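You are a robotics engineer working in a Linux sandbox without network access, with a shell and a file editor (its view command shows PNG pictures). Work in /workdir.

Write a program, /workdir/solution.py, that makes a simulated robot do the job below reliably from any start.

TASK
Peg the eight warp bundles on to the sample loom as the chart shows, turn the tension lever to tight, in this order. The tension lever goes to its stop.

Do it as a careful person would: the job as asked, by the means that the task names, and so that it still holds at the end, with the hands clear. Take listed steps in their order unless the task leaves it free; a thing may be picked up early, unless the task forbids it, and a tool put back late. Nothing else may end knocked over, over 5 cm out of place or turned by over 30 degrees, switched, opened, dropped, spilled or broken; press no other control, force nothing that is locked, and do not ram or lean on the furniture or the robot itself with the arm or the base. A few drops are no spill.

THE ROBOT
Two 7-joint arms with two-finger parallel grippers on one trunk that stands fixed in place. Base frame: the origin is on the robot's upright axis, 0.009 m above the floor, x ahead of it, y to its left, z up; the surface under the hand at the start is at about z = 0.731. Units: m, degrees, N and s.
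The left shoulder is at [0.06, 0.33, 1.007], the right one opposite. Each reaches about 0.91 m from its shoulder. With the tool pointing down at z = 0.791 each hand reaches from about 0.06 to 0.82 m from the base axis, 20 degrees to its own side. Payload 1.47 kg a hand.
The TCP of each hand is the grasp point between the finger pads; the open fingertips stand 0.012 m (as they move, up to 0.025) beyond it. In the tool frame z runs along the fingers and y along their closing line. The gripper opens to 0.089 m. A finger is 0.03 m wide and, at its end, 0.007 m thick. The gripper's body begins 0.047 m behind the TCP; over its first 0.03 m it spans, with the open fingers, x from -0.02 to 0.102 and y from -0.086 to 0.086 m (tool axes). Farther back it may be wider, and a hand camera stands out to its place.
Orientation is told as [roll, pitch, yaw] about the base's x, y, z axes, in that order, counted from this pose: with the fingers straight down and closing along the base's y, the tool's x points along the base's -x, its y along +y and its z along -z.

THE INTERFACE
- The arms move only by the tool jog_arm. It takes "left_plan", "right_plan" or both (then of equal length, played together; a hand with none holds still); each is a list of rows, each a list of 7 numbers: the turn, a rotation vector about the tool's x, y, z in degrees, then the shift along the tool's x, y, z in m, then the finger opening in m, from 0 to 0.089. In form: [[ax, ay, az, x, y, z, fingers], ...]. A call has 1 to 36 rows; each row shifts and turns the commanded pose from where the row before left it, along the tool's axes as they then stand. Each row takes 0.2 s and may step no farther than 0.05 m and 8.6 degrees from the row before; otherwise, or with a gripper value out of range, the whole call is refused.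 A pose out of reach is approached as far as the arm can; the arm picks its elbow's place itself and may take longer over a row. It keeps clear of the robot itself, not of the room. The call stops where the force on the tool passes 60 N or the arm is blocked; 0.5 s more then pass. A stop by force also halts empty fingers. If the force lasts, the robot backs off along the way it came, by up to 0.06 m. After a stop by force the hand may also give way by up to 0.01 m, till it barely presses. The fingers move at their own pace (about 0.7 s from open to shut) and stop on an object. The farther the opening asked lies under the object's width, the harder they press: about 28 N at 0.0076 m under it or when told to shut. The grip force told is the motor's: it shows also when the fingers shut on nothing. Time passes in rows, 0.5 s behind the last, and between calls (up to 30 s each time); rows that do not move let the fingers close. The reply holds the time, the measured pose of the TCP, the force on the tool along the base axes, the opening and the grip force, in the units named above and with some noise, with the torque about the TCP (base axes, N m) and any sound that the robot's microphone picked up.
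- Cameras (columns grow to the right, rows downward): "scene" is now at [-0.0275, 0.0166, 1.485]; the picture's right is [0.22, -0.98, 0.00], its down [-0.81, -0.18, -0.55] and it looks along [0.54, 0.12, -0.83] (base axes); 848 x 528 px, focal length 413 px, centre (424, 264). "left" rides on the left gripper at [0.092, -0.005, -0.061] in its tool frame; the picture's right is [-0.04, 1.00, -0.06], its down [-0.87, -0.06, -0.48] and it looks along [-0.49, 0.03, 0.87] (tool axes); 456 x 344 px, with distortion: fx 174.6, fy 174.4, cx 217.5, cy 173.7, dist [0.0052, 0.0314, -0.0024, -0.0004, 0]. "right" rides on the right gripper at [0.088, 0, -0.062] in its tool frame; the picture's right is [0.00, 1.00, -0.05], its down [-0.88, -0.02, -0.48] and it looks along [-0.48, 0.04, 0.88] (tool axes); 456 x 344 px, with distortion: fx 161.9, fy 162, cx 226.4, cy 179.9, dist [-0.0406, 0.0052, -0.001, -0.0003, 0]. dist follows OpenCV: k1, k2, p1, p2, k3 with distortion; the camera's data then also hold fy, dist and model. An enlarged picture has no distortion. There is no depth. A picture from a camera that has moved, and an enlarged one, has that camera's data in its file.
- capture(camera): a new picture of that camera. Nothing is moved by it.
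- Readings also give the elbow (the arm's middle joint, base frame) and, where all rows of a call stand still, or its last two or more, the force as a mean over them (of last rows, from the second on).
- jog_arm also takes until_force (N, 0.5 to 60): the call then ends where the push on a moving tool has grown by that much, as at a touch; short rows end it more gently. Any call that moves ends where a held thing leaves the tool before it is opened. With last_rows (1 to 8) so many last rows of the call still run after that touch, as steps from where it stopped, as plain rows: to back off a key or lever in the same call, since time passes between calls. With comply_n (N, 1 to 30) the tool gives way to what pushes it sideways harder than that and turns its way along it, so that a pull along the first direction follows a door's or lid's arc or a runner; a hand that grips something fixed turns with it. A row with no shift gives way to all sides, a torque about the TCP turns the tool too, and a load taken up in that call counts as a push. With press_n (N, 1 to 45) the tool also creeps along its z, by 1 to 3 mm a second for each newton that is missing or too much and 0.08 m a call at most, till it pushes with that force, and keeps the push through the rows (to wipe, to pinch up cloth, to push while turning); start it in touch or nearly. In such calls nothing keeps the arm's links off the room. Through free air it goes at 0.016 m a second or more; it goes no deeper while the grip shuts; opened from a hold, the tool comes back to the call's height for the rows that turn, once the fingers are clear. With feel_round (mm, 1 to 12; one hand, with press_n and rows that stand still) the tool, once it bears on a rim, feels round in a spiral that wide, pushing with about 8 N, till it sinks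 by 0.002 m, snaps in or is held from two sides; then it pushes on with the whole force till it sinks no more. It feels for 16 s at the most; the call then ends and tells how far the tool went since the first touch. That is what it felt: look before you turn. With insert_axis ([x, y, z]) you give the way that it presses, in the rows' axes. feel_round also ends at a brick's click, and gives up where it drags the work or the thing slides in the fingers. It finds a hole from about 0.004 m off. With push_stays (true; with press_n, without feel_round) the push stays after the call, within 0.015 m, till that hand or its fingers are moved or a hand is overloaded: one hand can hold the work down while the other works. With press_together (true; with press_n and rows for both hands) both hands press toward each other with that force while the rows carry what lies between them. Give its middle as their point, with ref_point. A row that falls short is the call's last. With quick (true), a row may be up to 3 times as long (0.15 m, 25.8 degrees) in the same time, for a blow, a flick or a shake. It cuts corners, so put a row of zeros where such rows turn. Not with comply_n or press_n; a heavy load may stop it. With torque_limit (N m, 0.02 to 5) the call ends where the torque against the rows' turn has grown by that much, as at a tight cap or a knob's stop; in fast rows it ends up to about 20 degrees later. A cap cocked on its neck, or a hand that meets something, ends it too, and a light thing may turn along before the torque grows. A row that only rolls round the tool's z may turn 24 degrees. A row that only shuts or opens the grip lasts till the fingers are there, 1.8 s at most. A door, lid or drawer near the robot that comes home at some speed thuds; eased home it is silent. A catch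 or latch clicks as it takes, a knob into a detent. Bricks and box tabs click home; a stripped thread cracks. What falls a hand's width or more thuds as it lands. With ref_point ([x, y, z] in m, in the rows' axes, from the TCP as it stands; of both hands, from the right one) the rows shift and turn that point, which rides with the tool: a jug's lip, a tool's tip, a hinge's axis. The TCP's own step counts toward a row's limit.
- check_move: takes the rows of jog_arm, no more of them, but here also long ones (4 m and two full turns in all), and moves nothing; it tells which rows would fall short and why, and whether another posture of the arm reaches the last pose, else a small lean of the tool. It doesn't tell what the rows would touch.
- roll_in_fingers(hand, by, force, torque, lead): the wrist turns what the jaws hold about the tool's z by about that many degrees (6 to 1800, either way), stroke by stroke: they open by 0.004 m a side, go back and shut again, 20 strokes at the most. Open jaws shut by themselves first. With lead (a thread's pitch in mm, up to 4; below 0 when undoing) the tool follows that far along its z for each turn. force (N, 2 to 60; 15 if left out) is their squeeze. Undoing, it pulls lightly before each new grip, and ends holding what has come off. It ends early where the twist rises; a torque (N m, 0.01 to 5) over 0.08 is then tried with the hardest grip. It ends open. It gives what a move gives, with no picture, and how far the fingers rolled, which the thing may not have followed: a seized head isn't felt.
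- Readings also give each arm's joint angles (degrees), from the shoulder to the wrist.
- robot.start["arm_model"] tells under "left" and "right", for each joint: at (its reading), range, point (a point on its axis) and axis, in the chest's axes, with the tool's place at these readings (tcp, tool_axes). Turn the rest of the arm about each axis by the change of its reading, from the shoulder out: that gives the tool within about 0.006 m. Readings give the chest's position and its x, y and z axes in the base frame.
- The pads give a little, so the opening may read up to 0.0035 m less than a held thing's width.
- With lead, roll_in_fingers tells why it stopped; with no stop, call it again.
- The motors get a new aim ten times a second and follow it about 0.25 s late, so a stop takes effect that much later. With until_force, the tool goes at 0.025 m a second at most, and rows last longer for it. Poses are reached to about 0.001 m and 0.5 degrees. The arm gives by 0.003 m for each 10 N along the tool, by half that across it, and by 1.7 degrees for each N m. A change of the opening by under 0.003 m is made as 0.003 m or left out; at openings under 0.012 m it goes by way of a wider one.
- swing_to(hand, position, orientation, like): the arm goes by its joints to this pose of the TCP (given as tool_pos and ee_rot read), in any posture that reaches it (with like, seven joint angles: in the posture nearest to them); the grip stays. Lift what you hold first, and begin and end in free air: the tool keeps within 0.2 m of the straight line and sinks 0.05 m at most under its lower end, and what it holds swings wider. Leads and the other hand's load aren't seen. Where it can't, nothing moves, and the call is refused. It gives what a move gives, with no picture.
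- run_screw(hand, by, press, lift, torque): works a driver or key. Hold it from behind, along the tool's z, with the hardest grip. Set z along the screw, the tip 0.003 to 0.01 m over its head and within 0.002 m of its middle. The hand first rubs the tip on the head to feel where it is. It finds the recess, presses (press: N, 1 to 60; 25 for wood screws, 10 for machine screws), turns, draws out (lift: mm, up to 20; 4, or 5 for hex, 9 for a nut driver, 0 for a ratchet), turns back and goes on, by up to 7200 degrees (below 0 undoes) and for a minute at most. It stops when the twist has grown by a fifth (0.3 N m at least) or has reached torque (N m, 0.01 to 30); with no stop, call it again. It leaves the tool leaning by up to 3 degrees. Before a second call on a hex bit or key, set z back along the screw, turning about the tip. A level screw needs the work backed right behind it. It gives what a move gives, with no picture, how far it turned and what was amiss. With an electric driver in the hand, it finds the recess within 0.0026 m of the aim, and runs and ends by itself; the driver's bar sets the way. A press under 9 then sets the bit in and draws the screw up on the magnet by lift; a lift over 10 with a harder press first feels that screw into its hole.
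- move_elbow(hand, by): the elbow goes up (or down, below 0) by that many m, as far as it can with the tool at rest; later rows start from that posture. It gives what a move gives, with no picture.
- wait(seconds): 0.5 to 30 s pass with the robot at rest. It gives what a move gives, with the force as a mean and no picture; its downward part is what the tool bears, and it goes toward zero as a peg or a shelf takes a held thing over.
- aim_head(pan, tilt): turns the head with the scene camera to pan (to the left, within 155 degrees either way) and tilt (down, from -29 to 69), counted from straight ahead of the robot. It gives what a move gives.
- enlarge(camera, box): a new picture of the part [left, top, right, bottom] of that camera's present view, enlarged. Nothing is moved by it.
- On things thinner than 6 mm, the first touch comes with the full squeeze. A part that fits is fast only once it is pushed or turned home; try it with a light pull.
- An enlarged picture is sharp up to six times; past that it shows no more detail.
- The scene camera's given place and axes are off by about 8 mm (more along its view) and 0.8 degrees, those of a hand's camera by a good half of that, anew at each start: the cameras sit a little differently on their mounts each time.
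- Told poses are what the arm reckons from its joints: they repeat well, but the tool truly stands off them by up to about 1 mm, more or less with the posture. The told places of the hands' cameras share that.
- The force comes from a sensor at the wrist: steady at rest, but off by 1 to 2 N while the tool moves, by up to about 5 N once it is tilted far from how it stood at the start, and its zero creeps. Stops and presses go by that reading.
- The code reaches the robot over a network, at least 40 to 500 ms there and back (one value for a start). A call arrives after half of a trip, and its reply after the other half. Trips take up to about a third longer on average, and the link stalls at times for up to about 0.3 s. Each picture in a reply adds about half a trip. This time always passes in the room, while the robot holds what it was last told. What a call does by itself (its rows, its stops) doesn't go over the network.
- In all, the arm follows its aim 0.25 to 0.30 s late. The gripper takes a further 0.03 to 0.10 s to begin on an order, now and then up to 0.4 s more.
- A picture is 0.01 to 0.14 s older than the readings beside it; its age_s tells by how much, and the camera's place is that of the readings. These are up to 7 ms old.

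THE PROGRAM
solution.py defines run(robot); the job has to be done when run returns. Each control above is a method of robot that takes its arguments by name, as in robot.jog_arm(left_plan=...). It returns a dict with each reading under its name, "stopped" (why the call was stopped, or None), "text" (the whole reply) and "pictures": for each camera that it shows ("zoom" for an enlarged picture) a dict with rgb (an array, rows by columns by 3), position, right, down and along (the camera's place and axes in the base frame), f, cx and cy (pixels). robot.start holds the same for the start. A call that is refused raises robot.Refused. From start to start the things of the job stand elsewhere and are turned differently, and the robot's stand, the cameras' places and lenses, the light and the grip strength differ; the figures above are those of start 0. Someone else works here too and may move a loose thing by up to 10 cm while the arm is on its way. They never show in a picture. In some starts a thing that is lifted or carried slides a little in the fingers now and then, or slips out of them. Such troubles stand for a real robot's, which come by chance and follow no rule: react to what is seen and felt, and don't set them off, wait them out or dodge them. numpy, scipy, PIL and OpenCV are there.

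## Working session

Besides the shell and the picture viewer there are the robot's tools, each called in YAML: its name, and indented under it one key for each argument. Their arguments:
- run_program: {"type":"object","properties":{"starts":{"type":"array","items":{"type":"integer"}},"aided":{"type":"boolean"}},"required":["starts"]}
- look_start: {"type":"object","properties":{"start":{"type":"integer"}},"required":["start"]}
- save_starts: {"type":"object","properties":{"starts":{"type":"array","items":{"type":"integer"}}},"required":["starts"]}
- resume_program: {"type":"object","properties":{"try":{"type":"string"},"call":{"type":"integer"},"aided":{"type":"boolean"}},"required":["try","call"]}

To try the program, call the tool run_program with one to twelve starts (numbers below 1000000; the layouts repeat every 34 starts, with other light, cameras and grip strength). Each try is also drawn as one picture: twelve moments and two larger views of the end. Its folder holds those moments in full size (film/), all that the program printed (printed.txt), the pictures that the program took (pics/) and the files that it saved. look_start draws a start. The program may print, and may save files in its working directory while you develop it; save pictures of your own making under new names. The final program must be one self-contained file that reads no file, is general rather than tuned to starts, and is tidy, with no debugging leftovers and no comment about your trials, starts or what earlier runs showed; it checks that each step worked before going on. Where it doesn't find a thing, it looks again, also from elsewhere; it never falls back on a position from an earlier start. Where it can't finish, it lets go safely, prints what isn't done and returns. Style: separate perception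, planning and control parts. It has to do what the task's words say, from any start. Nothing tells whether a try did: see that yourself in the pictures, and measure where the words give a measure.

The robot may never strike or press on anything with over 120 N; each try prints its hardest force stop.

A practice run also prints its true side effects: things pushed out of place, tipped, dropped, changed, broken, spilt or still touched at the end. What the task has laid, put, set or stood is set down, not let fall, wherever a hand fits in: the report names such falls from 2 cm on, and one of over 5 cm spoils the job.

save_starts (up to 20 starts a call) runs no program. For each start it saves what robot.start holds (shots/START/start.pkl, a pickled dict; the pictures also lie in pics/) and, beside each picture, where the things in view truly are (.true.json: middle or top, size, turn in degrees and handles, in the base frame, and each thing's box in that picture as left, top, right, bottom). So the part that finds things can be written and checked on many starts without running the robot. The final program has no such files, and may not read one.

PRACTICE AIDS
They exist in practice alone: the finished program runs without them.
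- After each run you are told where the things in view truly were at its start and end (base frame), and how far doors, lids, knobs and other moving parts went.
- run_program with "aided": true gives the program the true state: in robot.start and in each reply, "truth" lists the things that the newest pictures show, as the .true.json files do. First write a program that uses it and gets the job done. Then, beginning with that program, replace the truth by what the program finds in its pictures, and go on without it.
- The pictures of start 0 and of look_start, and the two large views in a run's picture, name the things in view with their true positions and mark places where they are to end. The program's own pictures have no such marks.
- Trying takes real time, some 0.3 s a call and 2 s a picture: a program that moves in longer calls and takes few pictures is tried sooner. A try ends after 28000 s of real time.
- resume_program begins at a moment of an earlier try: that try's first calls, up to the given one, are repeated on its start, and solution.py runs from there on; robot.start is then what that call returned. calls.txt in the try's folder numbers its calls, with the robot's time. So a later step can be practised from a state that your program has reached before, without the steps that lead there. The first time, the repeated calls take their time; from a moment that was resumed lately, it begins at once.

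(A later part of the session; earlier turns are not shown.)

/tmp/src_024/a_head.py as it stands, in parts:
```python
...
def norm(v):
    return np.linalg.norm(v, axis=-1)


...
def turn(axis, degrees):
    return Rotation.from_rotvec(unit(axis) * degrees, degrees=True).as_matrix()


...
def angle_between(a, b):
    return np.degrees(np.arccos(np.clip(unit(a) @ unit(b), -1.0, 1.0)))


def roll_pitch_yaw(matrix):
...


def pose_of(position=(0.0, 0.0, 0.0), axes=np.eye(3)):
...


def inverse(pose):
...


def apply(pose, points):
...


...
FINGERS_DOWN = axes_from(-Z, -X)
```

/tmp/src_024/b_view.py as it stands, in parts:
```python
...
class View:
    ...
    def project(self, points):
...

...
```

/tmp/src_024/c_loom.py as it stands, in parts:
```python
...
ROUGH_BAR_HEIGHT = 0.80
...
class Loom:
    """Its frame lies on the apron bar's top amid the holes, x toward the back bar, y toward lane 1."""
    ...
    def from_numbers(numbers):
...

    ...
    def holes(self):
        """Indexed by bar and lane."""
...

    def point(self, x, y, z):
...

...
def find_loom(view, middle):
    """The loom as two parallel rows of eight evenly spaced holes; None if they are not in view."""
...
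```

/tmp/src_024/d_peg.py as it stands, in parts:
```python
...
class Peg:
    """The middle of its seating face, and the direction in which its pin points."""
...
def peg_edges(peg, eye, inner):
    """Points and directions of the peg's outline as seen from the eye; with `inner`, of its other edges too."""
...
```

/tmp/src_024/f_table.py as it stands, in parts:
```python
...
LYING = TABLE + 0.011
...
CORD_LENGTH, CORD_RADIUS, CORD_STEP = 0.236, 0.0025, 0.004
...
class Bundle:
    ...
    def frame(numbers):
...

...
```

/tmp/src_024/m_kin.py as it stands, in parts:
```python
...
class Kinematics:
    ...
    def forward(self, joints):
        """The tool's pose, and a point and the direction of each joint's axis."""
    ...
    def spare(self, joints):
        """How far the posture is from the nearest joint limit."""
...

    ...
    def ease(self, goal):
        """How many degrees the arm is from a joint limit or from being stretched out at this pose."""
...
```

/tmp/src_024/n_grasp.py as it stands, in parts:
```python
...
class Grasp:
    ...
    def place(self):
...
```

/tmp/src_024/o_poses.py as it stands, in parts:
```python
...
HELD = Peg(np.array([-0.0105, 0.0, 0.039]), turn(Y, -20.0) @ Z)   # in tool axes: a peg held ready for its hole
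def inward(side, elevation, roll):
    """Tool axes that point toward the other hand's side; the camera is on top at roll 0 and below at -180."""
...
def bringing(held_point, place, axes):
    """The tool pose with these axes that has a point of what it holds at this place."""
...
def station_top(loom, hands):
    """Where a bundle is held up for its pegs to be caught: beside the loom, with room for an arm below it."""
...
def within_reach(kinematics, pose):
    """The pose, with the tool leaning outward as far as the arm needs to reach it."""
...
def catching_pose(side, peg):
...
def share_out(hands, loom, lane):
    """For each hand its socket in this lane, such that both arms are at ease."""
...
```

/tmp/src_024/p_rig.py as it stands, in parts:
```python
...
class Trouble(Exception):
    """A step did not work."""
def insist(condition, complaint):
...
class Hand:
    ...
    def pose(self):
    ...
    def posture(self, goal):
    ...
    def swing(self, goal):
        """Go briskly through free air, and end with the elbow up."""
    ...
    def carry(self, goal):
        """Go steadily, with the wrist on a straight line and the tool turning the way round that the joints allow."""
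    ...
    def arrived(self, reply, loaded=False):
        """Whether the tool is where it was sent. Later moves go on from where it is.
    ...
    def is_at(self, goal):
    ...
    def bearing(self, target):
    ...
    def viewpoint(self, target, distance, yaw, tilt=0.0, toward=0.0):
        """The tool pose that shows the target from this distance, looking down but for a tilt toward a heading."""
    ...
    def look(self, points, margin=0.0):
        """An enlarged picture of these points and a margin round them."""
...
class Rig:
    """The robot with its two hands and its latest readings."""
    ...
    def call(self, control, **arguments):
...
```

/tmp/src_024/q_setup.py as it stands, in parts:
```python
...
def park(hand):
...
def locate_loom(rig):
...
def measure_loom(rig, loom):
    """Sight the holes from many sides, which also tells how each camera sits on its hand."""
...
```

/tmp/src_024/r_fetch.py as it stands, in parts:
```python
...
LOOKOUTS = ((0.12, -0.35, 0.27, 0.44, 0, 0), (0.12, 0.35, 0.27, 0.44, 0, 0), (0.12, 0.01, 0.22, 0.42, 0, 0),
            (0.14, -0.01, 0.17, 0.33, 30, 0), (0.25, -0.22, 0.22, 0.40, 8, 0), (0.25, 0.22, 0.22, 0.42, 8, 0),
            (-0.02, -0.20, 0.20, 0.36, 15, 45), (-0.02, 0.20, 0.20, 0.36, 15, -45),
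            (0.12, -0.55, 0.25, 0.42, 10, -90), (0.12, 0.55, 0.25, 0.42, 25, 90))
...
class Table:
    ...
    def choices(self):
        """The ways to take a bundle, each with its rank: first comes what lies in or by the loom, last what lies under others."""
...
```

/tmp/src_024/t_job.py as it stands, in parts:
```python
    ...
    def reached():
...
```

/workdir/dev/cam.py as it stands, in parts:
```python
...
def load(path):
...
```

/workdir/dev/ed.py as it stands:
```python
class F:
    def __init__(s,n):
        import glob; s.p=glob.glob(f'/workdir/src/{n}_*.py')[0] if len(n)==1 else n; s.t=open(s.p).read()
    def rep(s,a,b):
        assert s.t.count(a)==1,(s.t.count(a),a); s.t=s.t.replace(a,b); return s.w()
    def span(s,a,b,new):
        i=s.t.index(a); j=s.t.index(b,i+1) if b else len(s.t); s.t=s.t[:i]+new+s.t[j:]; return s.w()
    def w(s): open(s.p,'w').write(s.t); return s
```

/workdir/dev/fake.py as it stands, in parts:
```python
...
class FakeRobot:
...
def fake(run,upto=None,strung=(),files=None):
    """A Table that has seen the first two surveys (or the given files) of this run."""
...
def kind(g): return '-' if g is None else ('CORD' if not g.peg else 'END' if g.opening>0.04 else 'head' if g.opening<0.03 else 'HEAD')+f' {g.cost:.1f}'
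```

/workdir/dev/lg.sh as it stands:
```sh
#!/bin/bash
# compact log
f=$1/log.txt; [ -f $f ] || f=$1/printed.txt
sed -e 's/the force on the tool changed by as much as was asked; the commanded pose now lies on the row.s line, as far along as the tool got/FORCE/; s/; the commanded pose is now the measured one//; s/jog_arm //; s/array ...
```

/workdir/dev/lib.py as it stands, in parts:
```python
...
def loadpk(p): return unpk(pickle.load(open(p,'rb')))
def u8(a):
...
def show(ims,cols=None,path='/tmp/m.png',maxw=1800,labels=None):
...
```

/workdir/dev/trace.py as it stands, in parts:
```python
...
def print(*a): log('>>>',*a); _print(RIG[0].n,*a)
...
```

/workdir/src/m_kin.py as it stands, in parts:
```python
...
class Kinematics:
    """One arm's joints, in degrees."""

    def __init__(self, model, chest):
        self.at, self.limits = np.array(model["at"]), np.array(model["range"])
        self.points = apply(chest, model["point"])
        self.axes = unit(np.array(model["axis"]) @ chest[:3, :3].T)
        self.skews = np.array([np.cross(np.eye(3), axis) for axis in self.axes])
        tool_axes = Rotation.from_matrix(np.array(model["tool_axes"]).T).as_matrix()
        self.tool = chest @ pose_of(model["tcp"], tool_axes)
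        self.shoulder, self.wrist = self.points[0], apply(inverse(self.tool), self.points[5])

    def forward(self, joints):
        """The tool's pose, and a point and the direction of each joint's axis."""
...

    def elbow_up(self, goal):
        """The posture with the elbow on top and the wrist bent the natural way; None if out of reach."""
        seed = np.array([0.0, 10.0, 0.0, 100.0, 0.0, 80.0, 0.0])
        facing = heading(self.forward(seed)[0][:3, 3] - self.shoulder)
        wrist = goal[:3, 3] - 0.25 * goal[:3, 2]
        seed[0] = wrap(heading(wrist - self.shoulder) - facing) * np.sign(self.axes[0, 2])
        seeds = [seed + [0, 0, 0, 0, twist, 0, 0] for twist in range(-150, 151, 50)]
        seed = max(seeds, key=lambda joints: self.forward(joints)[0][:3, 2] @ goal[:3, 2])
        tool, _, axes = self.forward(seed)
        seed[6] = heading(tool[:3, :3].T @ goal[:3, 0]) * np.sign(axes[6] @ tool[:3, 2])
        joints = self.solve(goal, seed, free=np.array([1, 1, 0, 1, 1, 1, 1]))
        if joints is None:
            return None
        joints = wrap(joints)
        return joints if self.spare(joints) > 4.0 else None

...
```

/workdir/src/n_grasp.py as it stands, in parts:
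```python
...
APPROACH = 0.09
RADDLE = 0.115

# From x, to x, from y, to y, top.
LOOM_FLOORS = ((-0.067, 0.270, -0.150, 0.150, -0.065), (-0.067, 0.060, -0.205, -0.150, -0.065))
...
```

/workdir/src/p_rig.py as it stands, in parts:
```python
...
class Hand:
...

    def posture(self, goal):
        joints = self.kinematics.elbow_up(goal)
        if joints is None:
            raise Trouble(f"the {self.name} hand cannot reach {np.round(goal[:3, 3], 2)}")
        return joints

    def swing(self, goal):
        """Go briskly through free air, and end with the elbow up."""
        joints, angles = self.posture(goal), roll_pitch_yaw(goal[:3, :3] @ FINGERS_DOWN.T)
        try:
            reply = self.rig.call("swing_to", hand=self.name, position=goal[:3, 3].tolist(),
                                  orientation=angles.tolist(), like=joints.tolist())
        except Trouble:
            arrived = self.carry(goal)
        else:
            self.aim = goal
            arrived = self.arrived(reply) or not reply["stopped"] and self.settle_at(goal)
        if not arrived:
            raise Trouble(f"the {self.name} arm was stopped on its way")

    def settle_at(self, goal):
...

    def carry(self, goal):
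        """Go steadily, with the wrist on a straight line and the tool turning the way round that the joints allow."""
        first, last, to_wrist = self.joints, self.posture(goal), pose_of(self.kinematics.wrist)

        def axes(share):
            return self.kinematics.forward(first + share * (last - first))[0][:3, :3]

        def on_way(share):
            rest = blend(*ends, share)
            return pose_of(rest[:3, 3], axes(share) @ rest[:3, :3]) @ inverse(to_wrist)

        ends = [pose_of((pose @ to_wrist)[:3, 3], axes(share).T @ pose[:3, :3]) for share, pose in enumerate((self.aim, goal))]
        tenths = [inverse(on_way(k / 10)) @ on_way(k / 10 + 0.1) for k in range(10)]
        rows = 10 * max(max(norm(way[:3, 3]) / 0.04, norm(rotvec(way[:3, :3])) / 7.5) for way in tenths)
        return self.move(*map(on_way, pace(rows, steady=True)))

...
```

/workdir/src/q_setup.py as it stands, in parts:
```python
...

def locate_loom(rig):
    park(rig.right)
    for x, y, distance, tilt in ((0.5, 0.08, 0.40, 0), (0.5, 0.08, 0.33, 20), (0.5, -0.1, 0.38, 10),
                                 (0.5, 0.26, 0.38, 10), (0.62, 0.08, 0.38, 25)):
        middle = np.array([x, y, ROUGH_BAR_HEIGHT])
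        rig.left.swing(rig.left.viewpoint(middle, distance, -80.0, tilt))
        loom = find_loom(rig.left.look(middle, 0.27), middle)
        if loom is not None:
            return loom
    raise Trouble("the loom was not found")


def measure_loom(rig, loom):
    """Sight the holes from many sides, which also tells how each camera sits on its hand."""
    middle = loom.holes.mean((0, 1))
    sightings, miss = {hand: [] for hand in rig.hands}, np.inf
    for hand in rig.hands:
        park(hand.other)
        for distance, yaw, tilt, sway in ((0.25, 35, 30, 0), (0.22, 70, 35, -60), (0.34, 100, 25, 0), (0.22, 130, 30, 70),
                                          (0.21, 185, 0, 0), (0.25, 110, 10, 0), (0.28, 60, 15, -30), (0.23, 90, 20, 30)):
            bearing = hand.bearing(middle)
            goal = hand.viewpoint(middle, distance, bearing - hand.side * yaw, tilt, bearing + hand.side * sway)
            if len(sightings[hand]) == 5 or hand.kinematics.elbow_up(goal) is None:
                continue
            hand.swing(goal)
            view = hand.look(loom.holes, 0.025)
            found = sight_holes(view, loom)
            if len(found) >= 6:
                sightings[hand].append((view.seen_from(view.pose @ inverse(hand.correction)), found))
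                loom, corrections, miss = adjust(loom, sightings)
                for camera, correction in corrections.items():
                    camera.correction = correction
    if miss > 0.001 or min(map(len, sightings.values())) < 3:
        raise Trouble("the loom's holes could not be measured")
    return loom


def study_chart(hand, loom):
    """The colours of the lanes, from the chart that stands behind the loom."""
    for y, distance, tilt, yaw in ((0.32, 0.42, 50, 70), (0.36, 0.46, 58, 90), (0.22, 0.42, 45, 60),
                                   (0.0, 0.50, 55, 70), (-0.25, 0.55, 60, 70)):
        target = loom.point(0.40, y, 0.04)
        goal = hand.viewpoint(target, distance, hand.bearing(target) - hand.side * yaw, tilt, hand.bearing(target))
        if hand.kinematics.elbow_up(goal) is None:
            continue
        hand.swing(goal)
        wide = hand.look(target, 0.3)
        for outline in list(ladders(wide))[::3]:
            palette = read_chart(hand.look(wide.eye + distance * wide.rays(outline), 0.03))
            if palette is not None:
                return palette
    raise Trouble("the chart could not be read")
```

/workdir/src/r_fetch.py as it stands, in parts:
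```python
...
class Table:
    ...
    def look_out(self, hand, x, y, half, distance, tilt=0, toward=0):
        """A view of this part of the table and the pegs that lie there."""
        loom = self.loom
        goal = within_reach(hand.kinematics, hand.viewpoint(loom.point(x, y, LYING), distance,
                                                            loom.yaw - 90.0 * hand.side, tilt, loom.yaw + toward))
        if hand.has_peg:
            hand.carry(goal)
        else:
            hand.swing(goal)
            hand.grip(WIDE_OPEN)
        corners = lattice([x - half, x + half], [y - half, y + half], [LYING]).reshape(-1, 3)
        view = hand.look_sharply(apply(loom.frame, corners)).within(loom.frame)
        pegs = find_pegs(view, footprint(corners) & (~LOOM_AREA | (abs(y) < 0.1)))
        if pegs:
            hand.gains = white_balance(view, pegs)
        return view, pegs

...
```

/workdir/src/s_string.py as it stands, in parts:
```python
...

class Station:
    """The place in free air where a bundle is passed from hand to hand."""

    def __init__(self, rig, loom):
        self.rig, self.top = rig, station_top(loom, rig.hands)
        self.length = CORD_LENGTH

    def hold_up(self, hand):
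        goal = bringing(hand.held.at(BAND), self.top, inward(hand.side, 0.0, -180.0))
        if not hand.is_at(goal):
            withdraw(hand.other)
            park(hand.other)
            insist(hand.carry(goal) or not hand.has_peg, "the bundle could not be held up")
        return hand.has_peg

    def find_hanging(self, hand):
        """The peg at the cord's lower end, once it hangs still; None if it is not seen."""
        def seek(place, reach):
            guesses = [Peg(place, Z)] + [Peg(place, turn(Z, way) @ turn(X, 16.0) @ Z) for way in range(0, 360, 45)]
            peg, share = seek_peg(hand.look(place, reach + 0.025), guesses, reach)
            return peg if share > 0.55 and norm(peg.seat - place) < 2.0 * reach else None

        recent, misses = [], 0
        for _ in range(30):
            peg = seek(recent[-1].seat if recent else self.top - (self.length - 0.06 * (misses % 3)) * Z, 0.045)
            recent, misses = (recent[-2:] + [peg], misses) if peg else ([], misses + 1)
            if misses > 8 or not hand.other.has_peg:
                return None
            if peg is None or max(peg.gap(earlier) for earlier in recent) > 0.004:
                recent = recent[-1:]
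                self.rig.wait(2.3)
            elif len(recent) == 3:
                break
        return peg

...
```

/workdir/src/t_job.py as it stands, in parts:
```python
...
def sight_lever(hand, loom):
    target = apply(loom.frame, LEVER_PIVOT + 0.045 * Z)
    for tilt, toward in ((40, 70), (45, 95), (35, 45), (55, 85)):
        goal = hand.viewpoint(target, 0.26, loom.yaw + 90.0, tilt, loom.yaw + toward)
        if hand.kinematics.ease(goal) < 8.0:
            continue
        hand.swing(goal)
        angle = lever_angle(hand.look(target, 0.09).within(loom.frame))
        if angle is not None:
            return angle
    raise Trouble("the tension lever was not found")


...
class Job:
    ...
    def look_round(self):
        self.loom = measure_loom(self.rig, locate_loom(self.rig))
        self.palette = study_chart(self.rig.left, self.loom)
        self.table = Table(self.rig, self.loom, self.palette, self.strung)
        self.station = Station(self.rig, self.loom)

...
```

View /tmp/m.png

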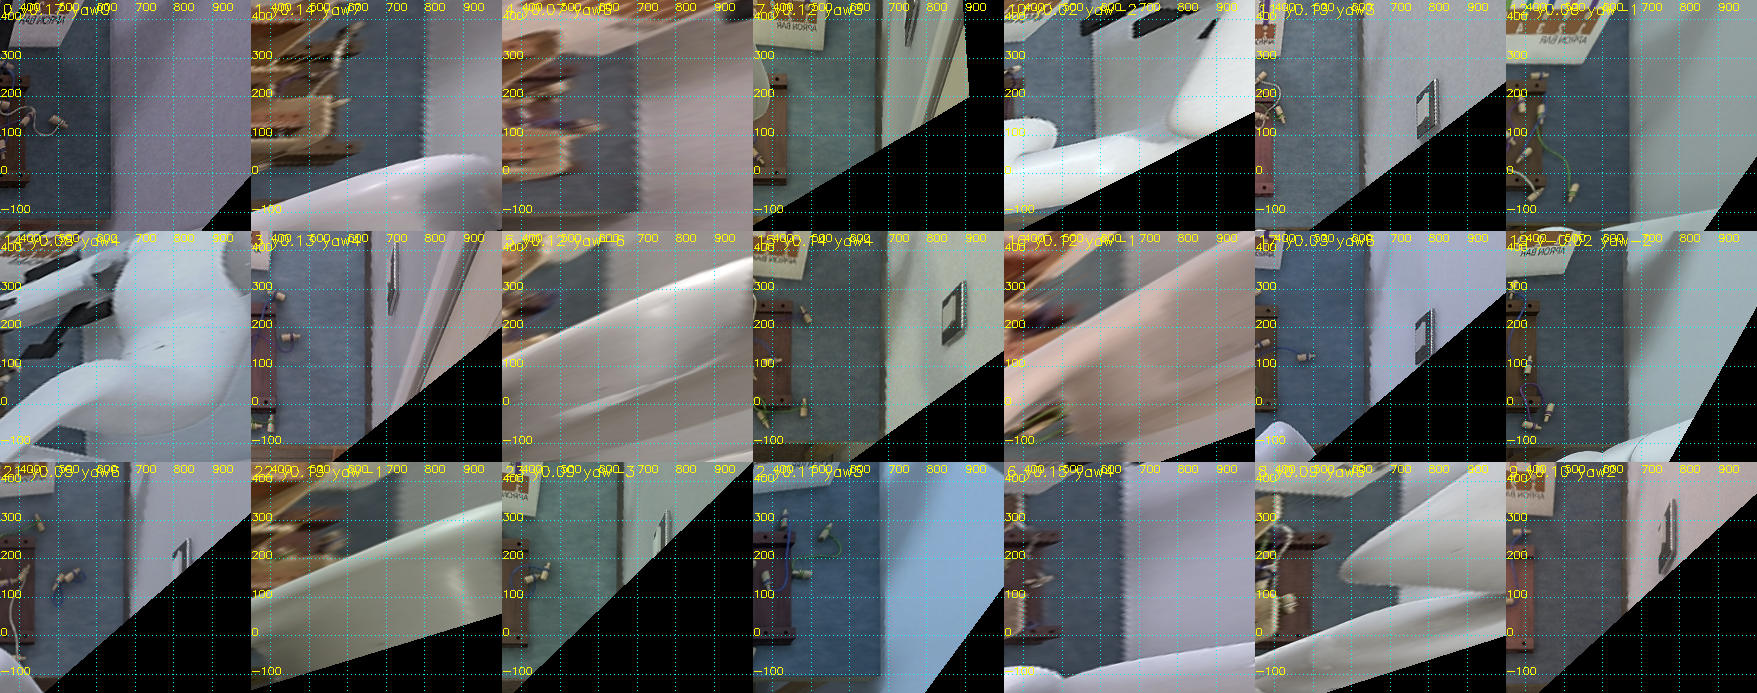

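```bash
cd /workdir && rm -f /tmp/m.png; cat dev/pv.py; ls runs/024_start17/ | grep "d_06[4-9]" | tr '\n' ' '; bash dev/lg.sh runs/024_start17 | awk -F'[[ ]' '$2>600 && $2<650' | cut -c1-170; python3 - <<'EOF'
exec(open('dev/fake.py').read())
rig=Rig(FakeRobot(pickle.load(open('shots/0/start.pkl','rb')))); k=rig.left.kinematics
print(apply(inverse(k.tool),k.points), k.points)
EOF
python3 dev/pv.py 430 4 024s17:661 024s17:669 024s17:674 024s17:681 024s17:686 024s17:690 024s21:720 024s21:721
```

```text
exec(open('/workdir/dev/lib.py').read())
# usage: pv.py WIDTH COLS run:call ...
ims=[];labs=[]; W=int(sys.argv[1])
for a in sys.argv[3:]:
    r,n=a.split(':')
    for f in glob.glob(f'/workdir/runs/{r.replace("s","_start")}/d_{int(n):04d}_*'):
        v=loadpk(f); v=v[0] if isinstance(v,list) else v
        im=u8(v.rgb); ims.append(cv2.resize(im,None,fx=W/max(im.shape[:2]),fy=W/max(im.shape[:2]),interpolation=cv2.INTER_AREA)); labs.append(a+' '+f.split('/d_')[1][5:-4])
show(ims,int(sys.argv[2]),labels=labs)
d_0640_peg_seek.pkl d_0642_peg_seek.pkl d_0644_peg_seek.pkl d_0646_peg_seek.pkl d_0648_peg_seek.pkl d_0650_peg_seek.pkl d_0651_peg_seek.pkl d_0653_peg_seek.pkl d_0655_peg_seek.pkl d_0657_peg_seek.pkl d_0659_peg_seek.pkl d_0661_peg_seek.pkl d_0663_peg_seek.pkl d_0665_peg_seek.pkl d_0667_peg_seek.pkl d_0669_peg_seek.pkl d_0675_view_fail.pkl d_0679_peg_seek.pkl d_0681_peg_seek.pkl d_0682_peg_seek.pkl d_0684_peg_seek.pkl d_0686_peg_seek.pkl d_0688_peg_seek.pkl d_0690_peg_seek.pkl d_0692_peg_seek.pkl d_0694_peg_seek.pkl d_0696_peg_seek.pkl d_0698_peg_seek.pkl [601 t=1058] seek look_again 0.9 [ 0.1146 0.516 -0.0667] [ 0.13 0.99 -0.01] gap 1.2
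[601 t=1058] again HEAD 1.58 [ 0.1134 0.5058 -0.0498] [ 0. 0. -1.]
[607 t=1067] felt False [ 0.4 -0.1 -0. ] [-0.6 0. 0. ]
[608 t=1068] pinched 0.0157 [-0.0114 -0.0034 0.0167] [-0.3 -0.4 2.4]
[615 t=1098] seek seek 0.72 [ 0.5047 -0.1335 1.303 ] [0.02 0.82 0.57] gap 56.1
[616 t=1098] seek seek 0.7 [ 0.5037 -0.1457 1.3247] [-0.04 -0.25 0.97] gap 26.4
[618 t=1103] seek seek 0.71 [ 0.5037 -0.1455 1.3248] [-0.04 -0.26 0.97] gap 8.6
[619 t=1103] seek seek 0.71 [ 0.5038 -0.149 1.3051] [0.01 0.7 0.71] gap 27.9
[621 t=1108] seek seek 0.8 [ 0.5082 -0.1645 1.3446] [0.03 0.58 0.81] gap 56.9
[623 t=1112] seek seek 0.68 [ 0.5095 -0.1723 1.3368] [0.13 0.46 0.88] gap 23.0
[625 t=1115] seek seek 0.63 [ 0.4879 -0.1799 1.3945] [-0.05 0.33 0.94] gap 65.3
[627 t=1119] seek seek 0.62 [ 0.4936 -0.1918 1.37 ] [-0. 0.01 1. ] gap 28.0
[629 t=1123] seek seek 0.64 [ 0.5086 -0.1605 1.3448] [0.04 0.56 0.83] gap 50.3
[631 t=1128] seek seek 0.76 [ 0.5101 -0.1689 1.3393] [0.14 0.55 0.82] gap 26.4
[633 t=1132] seek seek 0.7 [ 0.5096 -0.1718 1.3376] [0.13 0.47 0.87] gap 18.7
[635 t=1136] seek seek 0.69 [ 0.509 -0.1732 1.3376] [0.09 0.38 0.92] gap 14.1
[636 t=1136] seek seek 0.78 [ 0.5076 -0.1678 1.3428] [0.03 0.59 0.81] gap 17.7
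[638 t=1141] seek seek 0.7 [ 0.5101 -0.1694 1.3409] [0.13 0.47 0.87] gap 16.8
[640 t=1145] seek seek 0.67 [ 0.4979 -0.1867 1.3772] [0.07 0.42 0.91] gap 52.0
[642 t=1149] seek seek 0.73 [ 0.4903 -0.1793 1.3869] [0.02 0.47 0.88] gap 17.7
[644 t=1153] seek seek 0.7 [ 0.4976 -0.179 1.3869] [0.02 0.48 0.88] gap 17.0
[646 t=1156] seek seek 0.64 [ 0.4992 -0.1805 1.3903] [0.08 0.4 0.91] gap 15.5
[648 t=1160] seek seek 0.61 [ 0.4882 -0.1845 1.3901] [-0.05 -0.02 1. ] gap 12.4
[[ 0.4     0.0583  0.025 ]
 [ 0.4     0.0583  0.025 ]
 [ 0.4409  0.1824 -0.2374]
 [ 0.3923  0.1683 -0.2515]
 [ 0.0677  0.0345 -0.2467]
 [ 0.0677  0.0345 -0.2467]
 [ 0.     -0.0001 -0.1498]] [[0.0598 0.3299 1.007 ]
 [0.0598 0.3299 1.007 ]
 [0.0191 0.4534 1.2696]
 [0.0677 0.4393 1.2837]
 [0.3922 0.3054 1.2786]
 [0.3922 0.3054 1.2786]
 [0.4599 0.271  1.1816]]
```

View /tmp/m.png

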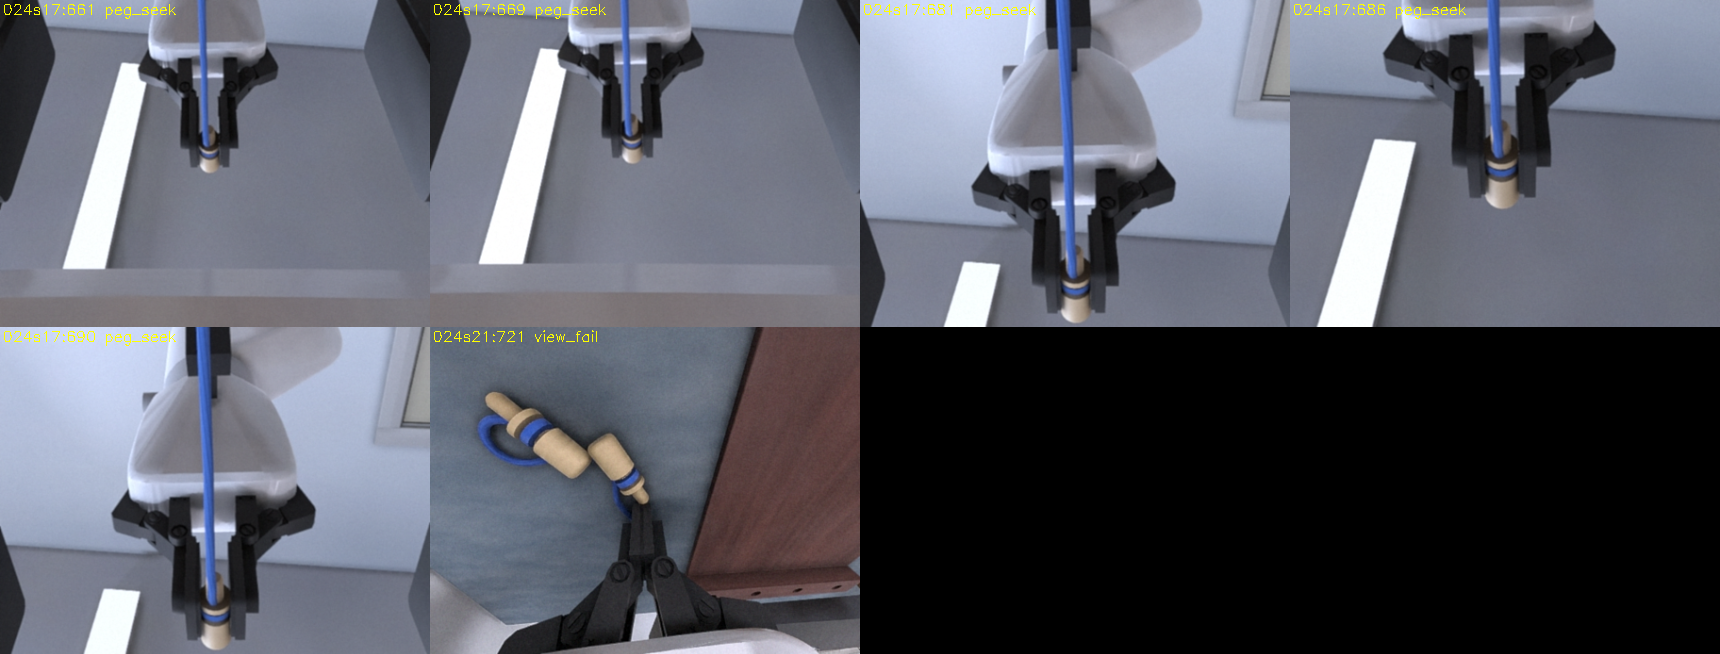

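```bash
cd /workdir && rm -f /tmp/m.png; sed -n 41,175p src/d_peg.py; python3 - <<'EOF'
exec(open('dev/lib.py').read())
ims=[]
for n in (615,616,618,619,621):
    v,s,a,sh=loadpk(f'runs/024_start17/d_{n:04d}_peg_seek.pkl'); im=u8(v.rgb)
    for q in v.project(peg_edges(Peg(s,a),v.eye,True)[0]): cv2.circle(im,tuple(int(x) for x in q),1,(0,255,0),-1)
    ims.append(im)
show(ims,5)
EOF
```

```text
    def gap(self, other):
        return float(norm(self.ends - other.ends).max())


def peg_edges(peg, eye, inner):
    """Points and directions of the peg's outline as seen from the eye; with `inner`, of its other edges too."""
    frame = peg.facing(eye)
    eye = apply(inverse(frame), eye)
    along, radius, sharp = PEG_RINGS.T
    angles = np.linspace(0.0, 2 * np.pi, 28, endpoint=False)
    spokes = np.column_stack([np.cos(angles), np.sin(angles), 0 * angles])
    rings = radius[:, None, None] * spokes + along[:, None, None] * Z
    slopes = np.vstack([[0.0, 1.0], np.diff(PEG_RINGS[:, :2], axis=0), [0.0, -1.0]])
    faces = slopes[:, 0, None, None] * spokes - slopes[:, 1, None, None] * Z
    before, after = (np.sum(face * (eye - rings), -1) > 0 for face in (faces[:-1], faces[1:]))
    outer = (along < HEAD_FOOT) | (along >= 0.0) & (radius != PIN_RADIUS) | (along > 0.01)
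    shown = (before != after) & outer[:, None] | (before | after) & (inner * sharp[:, None] > 0)
    points, directions = [rings[shown]], [np.broadcast_to(np.cross(Z, spokes), rings.shape)[shown]]
    for first, last, r in ((HEAD_END + 0.003, HEAD_FOOT, PEG_RADIUS), (FLANGE_BACK + 0.001, 0.0, PEG_RADIUS),
                           (0.001, PIN_TIP - 0.0015, PIN_RADIUS)):
        for side in (-1.0, 1.0):
            cosine = min(r / max(eye[0], 1e-6), 1.0)
            line = r * np.array([cosine, side * np.sqrt(1 - cosine ** 2), 0.0]) + np.outer(np.arange(first, last, 0.0012), Z)
            points.append(line)
            directions.append(0 * line + Z)
    points, directions = np.vstack(points), np.vstack(directions)
    sight = points[:, None] + unit(eye - points)[:, None] * np.geomspace(0.0007, 0.045, 30)[:, None]
    clear = np.all(norm(sight[..., :2]) > np.interp(sight[..., 2], along, radius, 0.0, 0.0) - 0.0001, 1)
    return apply(frame, points[clear]), directions[clear] @ frame[:3, :3].T


def match_edges(view, peg, reach):
    """Points of the peg's edges, their normals in the picture, the nearest real edges, and how distinct these are."""
    points, directions = peg_edges(peg, view.eye, inner=reach < 0.0012)
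    pixels = view.project(points)
    normals = unit(view.project(points + 1e-4 * directions) - pixels) @ [[0.0, 1.0], [-1.0, 0.0]]
    reach = max(reach * view.f / norm(peg.seat - view.eye), 1.5)
    steps = np.linspace(-1.0, 1.0, 41) * reach
    half = max(0.8, reach / 20)
    ahead, behind = (np.sqrt(sample(view.rgb, pixels[:, None] + (steps + d)[:, None] * normals[:, None]) + 4.0)
                     for d in (half, -half))
    change = ndimage.gaussian_filter1d(norm(ahead - behind), 10.0 / reach, axis=1)
    best = np.argmax(change * np.exp(-0.7 * (steps / reach) ** 2), 1)
    distinct = np.clip(change[np.arange(len(best)), best] - 0.5, 0.0, 1.0)
    return points, normals, pixels + steps[best, None] * normals, distinct * view.shows(points, 2) * (best % 40 > 0)


def snap_peg(views, peg, expect, reaches):
    """Draw the peg's edges on to those near them in the pictures; returns the peg and the share that fit."""
    for reach in reaches:
        matches = [match_edges(view, peg, reach) for view in views]
        frame = peg.facing(views[0].eye)

        def motion(five):
            tilt = Rotation.from_rotvec(np.r_[five[3:], 0.0] / 0.02).as_matrix()
            return frame @ pose_of(five[:3], tilt) @ inverse(frame)

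        def misses(five):
            moved = motion(five)
            gaps = [np.sum((view.project(apply(moved, points)) - found) * normals, 1) * norm(peg.seat - view.eye) / view.f
                    for view, (points, normals, found, _) in zip(views, matches)]
            return np.concatenate([np.concatenate(gaps) / reach, five / 0.02, expect(peg.moved(moved))])

        distinct = np.concatenate([match[3] for match in matches])
        edges, five = slice(len(distinct)), np.zeros(5)
        now = misses(five)
        slopes = np.column_stack([(misses(d) - now) / 1e-5 for d in 1e-5 * np.eye(5)])
        weights = np.ones(len(now))
        for _ in range(5):
            weights[edges] = distinct / np.sqrt(1.0 + (3.0 * (now + slopes @ five)[edges]) ** 2)
            five = -np.linalg.lstsq(slopes * weights[:, None], now * weights, rcond=None)[0]
        peg = peg.moved(motion(five))
    return peg, float(np.mean(distinct * np.exp(-(reach * (now + slopes @ five)[edges] / 0.0004) ** 2)))


def fit_peg(views, guess, expect=lambda peg: []):
    """The peg near this guess that suits the pictures best, and how well it does (0 to 1).

    `expect` gives a peg's misses against what else is known of it, in standard deviations.
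    The rings at its neck are easily taken for each other, so the fit starts from several tilts and shifts.
    """
    rough, _ = snap_peg(views, guess, expect, ROUGH_REACHES)
    fits = []
    for origin, tilt, slide in [(guess, 0, 0.0), *itertools.product([rough], range(-20, 21, 10), (-0.0017, 0.0, 0.0017))]:
        axis = turn(origin.facing(views[0].eye)[:3, 1], tilt) @ origin.axis
        peg, share = snap_peg(views, Peg(origin.at(HEAD_FOOT + slide) - HEAD_FOOT * axis, axis), expect, FINE_REACHES)
        fits.append((peg, share - 0.005 * np.sum(np.square(expect(peg)))))
    return max(fits, key=lambda fit: fit[1])


def refit_held(view, held):
    """A peg in the fingers as the hand's own camera shows it, which tells little along the peg's axis."""
    def as_known(peg):
        return [*(peg.axis - held.axis) / 0.03, (peg.seat - held.seat) @ held.axis / 0.001]

    shifts = lattice(np.arange(-0.006, 0.0061, 0.0008), [-0.0007, 0.0007], [0.0]).reshape(-1, 3)
    peg, share = max((snap_peg([view], held.moved(pose_of(shift)), as_known, FINE_REACHES) for shift in shifts),
                     key=lambda fit: fit[1])
    return peg if share > 0.4 else held


def is_seated(view, hole):
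    """Whether a peg is seen to stand right down in this hole."""
    def upright(peg):
        return [*(peg.seat - hole)[:2] / 0.0005, *peg.axis[:2] / 0.03]

    peg, share = max((fit_peg([view], Peg(hole + gap * Z, -Z), upright) for gap in (0.0, 0.005)), key=lambda fit: fit[1])
    return share > 0.4 and peg.seat[2] - hole[2] < 0.004


def seek_peg(view, guesses, reach, expect=lambda peg: []):
    """Search the picture for a peg turned like one of the guesses and within reach of it."""
    grain = 0.0005
    depth = (guesses[0].seat - view.eye) @ view.pose[:3, 2]
    zoom = depth / grain / view.f
    tones = blur(np.sqrt(cv2.resize(view.rgb, None, fx=zoom, fy=zoom, interpolation=cv2.INTER_AREA) + 4.0), 0.7)
    down, right = np.gradient(tones, axis=(0, 1))
    span = int(reach / grain)
    edges = [np.pad(blur(np.clip(2.5 * norm(np.cos(a) * right + np.sin(a) * down) - 0.3, 0.0, 1.0), 1.0), 2 * span)
             for a in np.arange(8) * np.pi / 8]
    edges = [edge - 0.7 * edges[k - 4] for k, edge in enumerate(edges)]
    candidates = []
    for guess in guesses:
        points, directions = peg_edges(guess, view.eye, inner=True)
        pixels = view.project(points)
        kinds = np.round(heading((view.project(points + 1e-4 * directions) - pixels).T) / 22.5 + 4).astype(int) % 8
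        corners = np.clip(np.round(zoom * pixels) + span, 0, np.array(edges[0].shape[::-1]) - 2 * span).astype(int)
        score = sum(edges[k][i:i + 2 * span, j:j + 2 * span] for k, (j, i) in zip(kinds, corners)) / len(points)
        for i, j in peaks(score, 9, 0.0)[:2]:
            candidates.append((score[i, j], guess.moved(pose_of(view.pose[:3, :2] @ [j - span, i - span] * grain))))
    best = [peg for _, peg in sorted(candidates, key=lambda candidate: -candidate[0])[:4]]
    return max((fit_peg([view], peg, expect) for peg in best + guesses[:1]), key=lambda fit: fit[1])
```

View /tmp/m.png

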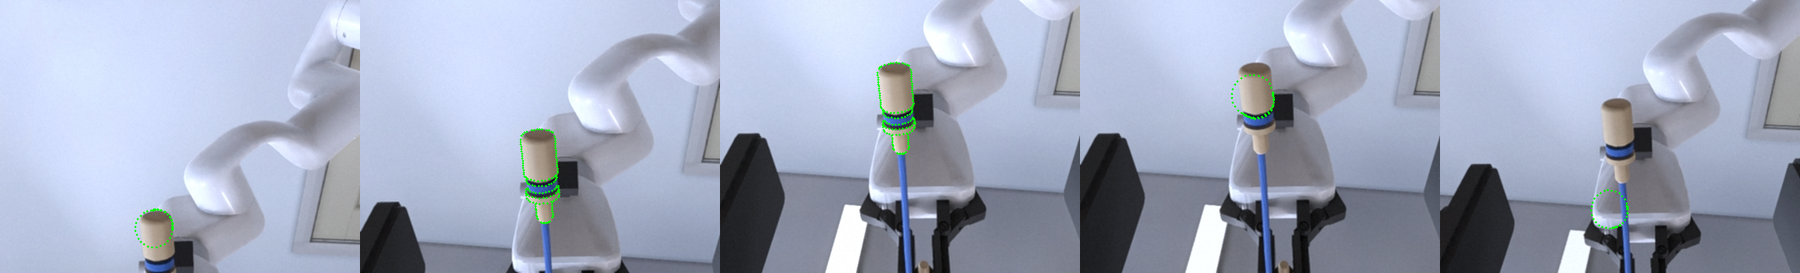

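```bash
cd /workdir && cat runs/024*/log.txt | grep "seek seek" | python3 -c "
import sys,re,numpy as np
T=[]
for l in sys.stdin:
    a=re.findall(r'\[([^\]]*)\]',l); sh=float(l.split('seek seek')[1].split()[0]); T.append((sh,np.degrees(np.arccos(min(1,float(a[2].split()[2]))))))
T=np.array(T); print(np.histogram(T[T[:,0]>0.55,1],np.arange(0,62,3))[0], np.histogram(T[:,0],np.arange(0.3,1.01,0.05))[0])"
cat runs/024*/log.txt | grep -o "length 0.[0-9][0-9]" | sort | uniq -c | tr '\n' ' '
python3 - <<'EOF'
exec(open('dev/ed.py').read())
s=F('s')
s.rep('''class Station:''','''def hanging(peg):
    return [max(angle_between(peg.axis, Z) - 22.0, 0.0) / 1.5]


class Station:''')
s.rep('''guesses, reach)
            return peg if share > 0.55 and norm(peg.seat - place) < 2.0 * reach else None''','''guesses, reach, hanging)
            is_below = angle_between(self.top - peg.seat, Z) < 20.0 and peg.seat[2] < self.top[2] - 0.08
            return peg if share > 0.55 and is_below and norm(peg.seat - place) < 2.0 * reach else None''')
s.rep('self.top - (self.length - 0.06 * (misses % 3)) * Z','self.top - (CORD_LENGTH - 0.05 * (misses % 3)) * Z')
p=F('p')
p.span('    def swing(','    def carry(','''    def swing(self, goal):
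        """Go briskly through free air, and end with the elbow up. Returns whether the goal was reached."""
        joints, angles = self.kinematics.elbow_up(goal), roll_pitch_yaw(goal[:3, :3] @ FINGERS_DOWN.T)
        if joints is None:
            return False
        try:
            reply = self.rig.call("swing_to", hand=self.name, position=goal[:3, 3].tolist(),
                                  orientation=angles.tolist(), like=joints.tolist())
        except Trouble:
            return self.carry(goal)
        self.aim = goal
        return self.arrived(reply)

''')
p.span('    def posture(','    def swing(','')
p.rep('''self.posture(goal), pose_of(self.kinematics.wrist)
''','''self.kinematics.elbow_up(goal), pose_of(self.kinematics.wrist)
        insist(last is not None, f"the {self.name} hand cannot reach {np.round(goal[:3, 3], 2)}")
''')
q=F('q')
q.rep('''    if not hand.is_at(goal):
        hand.swing(goal)
''','''    insist(hand.is_at(goal) or hand.swing(goal), f"the {hand.name} arm could not be got out of the way")
''')
q.span('    for x, y, distance, tilt in ((0.5, 0.08','    raise Trouble("the loom was not','''    for x, y, distance, tilt in ((0.5, 0.16, 0.42, 0), (0.5, 0.06, 0.36, 10), (0.5, 0.27, 0.36, 10), (0.5, 0.16, 0.36, 20),
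                                 (0.45, -0.02, 0.4, 10), (0.5, 0.4, 0.4, 10), (0.62, 0.16, 0.38, 25)):
        middle = np.array([x, y, ROUGH_BAR_HEIGHT])
        if hand.swing(within_reach(hand.kinematics, hand.viewpoint(middle, distance, -80.0, tilt))):
            loom = find_loom(hand.look(middle, 0.27), middle)
            if loom is not None:
                return loom
''')
q.rep('''def locate_loom(rig):
    park(rig.right)''','''def locate_loom(hand):
    park(hand.other)''')
q.rep(''' == 5 or hand.kinematics.elbow_up(goal) is None:
                continue
            hand.swing(goal)
''',''' == 5 or not hand.swing(goal):
                continue
''')
q.rep('''        if hand.kinematics.elbow_up(goal) is None:
            continue
        hand.swing(goal)
''','''        if not hand.swing(goal):
            continue
''')
t=F('t')
t.rep('''        if hand.kinematics.ease(goal) < 8.0:
            continue
        hand.swing(goal)
''','''        if hand.kinematics.ease(goal) < 8.0 or not hand.swing(goal):
            continue
''')
t.rep('''        self.loom = measure_loom(self.rig, locate_loom(self.rig))
''','''        loom = locate_loom(self.rig.left)
        self.rig.left.kinematics.fence = loom.frame @ pose_of(BENCH_END * Y)
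        self.loom = measure_loom(self.rig, loom)
''')
F('r').rep('''            hand.swing(goal)
''','''            insist(hand.swing(goal), "a part of the table could not be looked at")
''')
F('n').rep('RADDLE = 0.115\n','RADDLE = 0.115\nBENCH_END = 0.66   # to the left, where the room\'s wall is\n')
m=F('m')
m.rep('''self.points[5])
''','''self.points[5])
        self.fence = pose_of(2.0 * Y)
''').rep('''    """One arm's joints, in degrees."""''','''    """One arm's joints, in degrees. The arm has to stay where y is negative in the frame of its fence."""''')
m.rep('''    def elbow_up(''','''    def is_within_fence(self, joints):
        tool, points, _ = self.forward(joints)
        parts = np.vstack([points[[3, 5]], apply(tool, [self.wrist * Z, [0.09, 0.0, -0.07], [0.0, 0.0, -0.03]])])
        return np.all(apply(inverse(self.fence), parts)[:, 1] < -np.array([0.1, 0.1, 0.075, 0.035, 0.075]))

    def elbow_up(''')
m.rep('if self.spare(joints) > 4.0 else None','if self.spare(joints) > 4.0 and self.is_within_fence(joints) else None')
EOF
grep -n "swing(" src/*.py | grep -v "def "; python3 - <<'EOF'
exec(open('dev/fake.py').read())
for run in ('024_start21','024_start19','024_start17'):
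    t=fake(run); t.rig.left.kinematics.fence=t.loom.frame@pose_of(BENCH_END*Y)
    print([(b.lane,kind(g),g.place[1].round(2),g.pose[1,2].round(2)) for r,g,b in t.choices() if g.place[1]>0.45])
rig=t.rig; h=rig.left; h.kinematics.fence=pose_of(2*Y)
for x, y, distance, tilt in ((0.5, 0.16, 0.42, 0), (0.5, 0.06, 0.36, 10), (0.5, 0.27, 0.36, 10), (0.5, 0.16, 0.36, 20),(0.45, -0.02, 0.4, 10), (0.5, 0.4, 0.4, 10), (0.62, 0.16, 0.38, 25)):
    g=h.viewpoint(np.array([x,y,0.8]), distance, -80.0, tilt); print(round(h.kinematics.ease(g)),end=' ')
print()
import collections
res=collections.defaultdict(str)
for x in (0.29,0.38,0.48):
  for y in (-0.04,0.1,0.24):
    for yaw in (-8,8):
      loom=Loom.from_numbers(np.array([x,y,0.815,np.radians(yaw),0.03,0.23])); rig.left.kinematics.fence=loom.frame@pose_of(BENCH_END*Y)
      middle=loom.holes.mean((0,1)); top=station_top(loom,rig.hands)
      for h in rig.hands:
        k=h.kinematics; b=h.bearing(middle); h.held=HELD
        n=sum(k.elbow_up(h.viewpoint(middle,d,b-h.side*yw,tl,b+h.side*sw)) is not None for d,yw,tl,sw in ((0.25, 35, 30, 0), (0.22, 70, 35, -60), (0.34, 100, 25, 0), (0.22, 130, 30, 70),(0.21, 185, 0, 0), (0.25, 110, 10, 0), (0.28, 60, 15, -30), (0.23, 90, 20, 30)))
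        res['measure '+h.name]+='%4d'%n
        res['top '+h.name]+='%4d'%k.ease(bringing([0.03, 0.0, 0.015], top, inward(h.side, 0.0, -180.0)))
        res['catch '+h.name]+='%4d'%k.ease(catching_pose(h.side,Peg(top-0.24*Z,Z))@pose_of(-0.04*Z))
        res['watch '+h.name]+='%4d'%k.ease(pose_of(top - 0.226 * Z + 0.09 * h.side * Y, inward(h.side, 0.0, -180.0)))
        res['park '+h.name]+='%4d'%k.ease(pose_of([0.42, 0.04 + 0.40 * h.side, 1.10], turn(Z, -60.0 * h.side) @ FINGERS_DOWN))
        res['laydown '+h.name]+='%4d'%min(k.ease(within_reach(k,loom.frame@pose_of([a,0.51*h.side,z],turn(Z,-60*h.side)@FINGERS_DOWN))) for a,z in ((0.28,0.36),(-0.03,-0.04)))
      h=rig.left
      for yy,d,tl,yw in ((0.32, 0.42, 50, 70), (0.36, 0.46, 58, 90), (0.22, 0.42, 45, 60)):
        tg=loom.point(0.4,yy,0.04); res[f'chart{yy}']+='%4d'%h.kinematics.ease(h.viewpoint(tg,d,h.bearing(tg)-yw,tl,h.bearing(tg)))
      for n,(a,bb,half,d,tl,tw) in enumerate(LOOKOUTS):
        h=rig.left if bb>0 else rig.right
        res[f'look{n}']+='%4d'%h.kinematics.ease(within_reach(h.kinematics,h.viewpoint(loom.point(a,bb,LYING),d,loom.yaw-90*h.side,tl,loom.yaw+tw)))
      for lane in (0,7):
        so=share_out(rig.hands,loom,lane); res[f'lane{lane}']+='%4d'%min(h.kinematics.ease(s.pose(h.side,h.held,0.0*Z)) for h,s in so.items())
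for a,b in res.items(): print('%-14s'%a,b)
EOF
```

```text
[  6   0   0  23 363  88  11   4   8   6   0   8   5   0   2   1   0   0
   1   0] [  1   0   3   0   6   5  13  14  37  80 170 174  35   0]
      1 length 0.13       1 length 0.18       2 length 0.19       1 length 0.21     147 length 0.23 src/q_setup.py:7:    insist(hand.is_at(goal) or hand.swing(goal), f"the {hand.name} arm could not be got out of the way")
src/q_setup.py:17:        if hand.swing(within_reach(hand.kinematics, hand.viewpoint(middle, distance, -80.0, tilt))):
src/q_setup.py:34:            if len(sightings[hand]) == 5 or not hand.swing(goal):
src/q_setup.py:54:        if not hand.swing(goal):
src/r_fetch.py:54:            insist(hand.swing(goal), "a part of the table could not be looked at")
src/t_job.py:9:        if hand.kinematics.ease(goal) < 8.0 or not hand.swing(goal):
[(2, 'HEAD 1.6', np.float64(0.51), np.float64(0.19)), (2, 'HEAD 5.5', np.float64(0.5), np.float64(0.06))]
[(0, 'head 2.8', np.float64(0.46), np.float64(-0.12))]
[(2, 'HEAD 1.6', np.float64(0.49), np.float64(0.0))]
38 26 42 20 20 60 24 
measure left      8   8   8   8   8   8   8   8   8   8   8   8   8   8   8   8   8   8
top left         34  34  34  34  46  48  34  22  34  22  46  30  21  21  21  21  21  18
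catch left       14  14  14  14  20  22  14  15  14  15  20  21  16  17  16  17  19  19
watch left       65  65  65  65  60  60  65  72  65  72  60  71  72  73  72  73  74  76
park left        66  66  66  66  66  66  66  66  66  66  66  66  66  66  66  66  66  66
laydown left     18 -90  26  17  27  22  34   8  35  27  12  23  31  26  28  18  16  31
measure right     8   8   8   8   8   8   8   8   8   8   7   7   8   8   8   8   6   4
top right        49  49  49  49  51  50  49  38  49  38  51  33  36  34  36  34  29  25
catch right      27  27  27  27  29  26  27  31  27  31  29  24  31  28  31  28  25  24
watch right      63  63  63  63  61  60  63  69  63  69  61  71  71  73  71  73  74  76
park right       59  59  59  59  59  59  59  59  59  59  59  59  59  59  59  59  59  59
laydown right     7  13 -90  14 -90  13  18  26   4  17 -90  30  33  20  15  34  22  30
chart0.32        11   9  11  10  11  10  12  11  12  11  12  11  16  12  16  12  17  14
chart0.36         4 -90   4   6 -90   5 -90   5 -90 -90 -90 -90 -90 -90 -90 -90 -90 -90
chart0.22        16  14  15  14  15  14  19  16  18  16  18  17  23  19  22  19  22  20
look0            59  68  44  59  30  48  66  75  50  61  37  29  65  46  53  23  15  35
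look1            65  52  66  57  66  59  67  56  77  72  76  74  34  58  48  65  47  62
look2            22  26  44  34  55  47  27  25  50  41  61  52  21  13  26  35  49  39
look3            16  18  15  17  14  17  19  15  16  12  15  12  13  14  17  15  14  14
look4            46  57  33  47  26  28  51  63  40  34  17  26  43  22  25  35  27  30
look5            51  39  64  53  66  62  44  45  66  57  75  72  29  34  28  44  43  51
look6            17  27 -90  26  14  16  34  34  14  38  19  27  43  47  25  48  15  36
look7            34   7  25  26  24  21  42  21  32  30  31  27  55  32  45  41  45  38
look8            46  58  50  64  37  55  60  76  58  72  44  61  75  57  62  49  50  22
look9            53  42  49  40  48  41  58  46  66  56  66  57  58  51  69  61  70  71
lane0            37  37  60  47  56  52  49  49  71  67  46  48  42  59  42  65 -90  29
lane7            48  51  28  31  46  52  62  33  36  45  57  65  64  37  53  39  50  53
```

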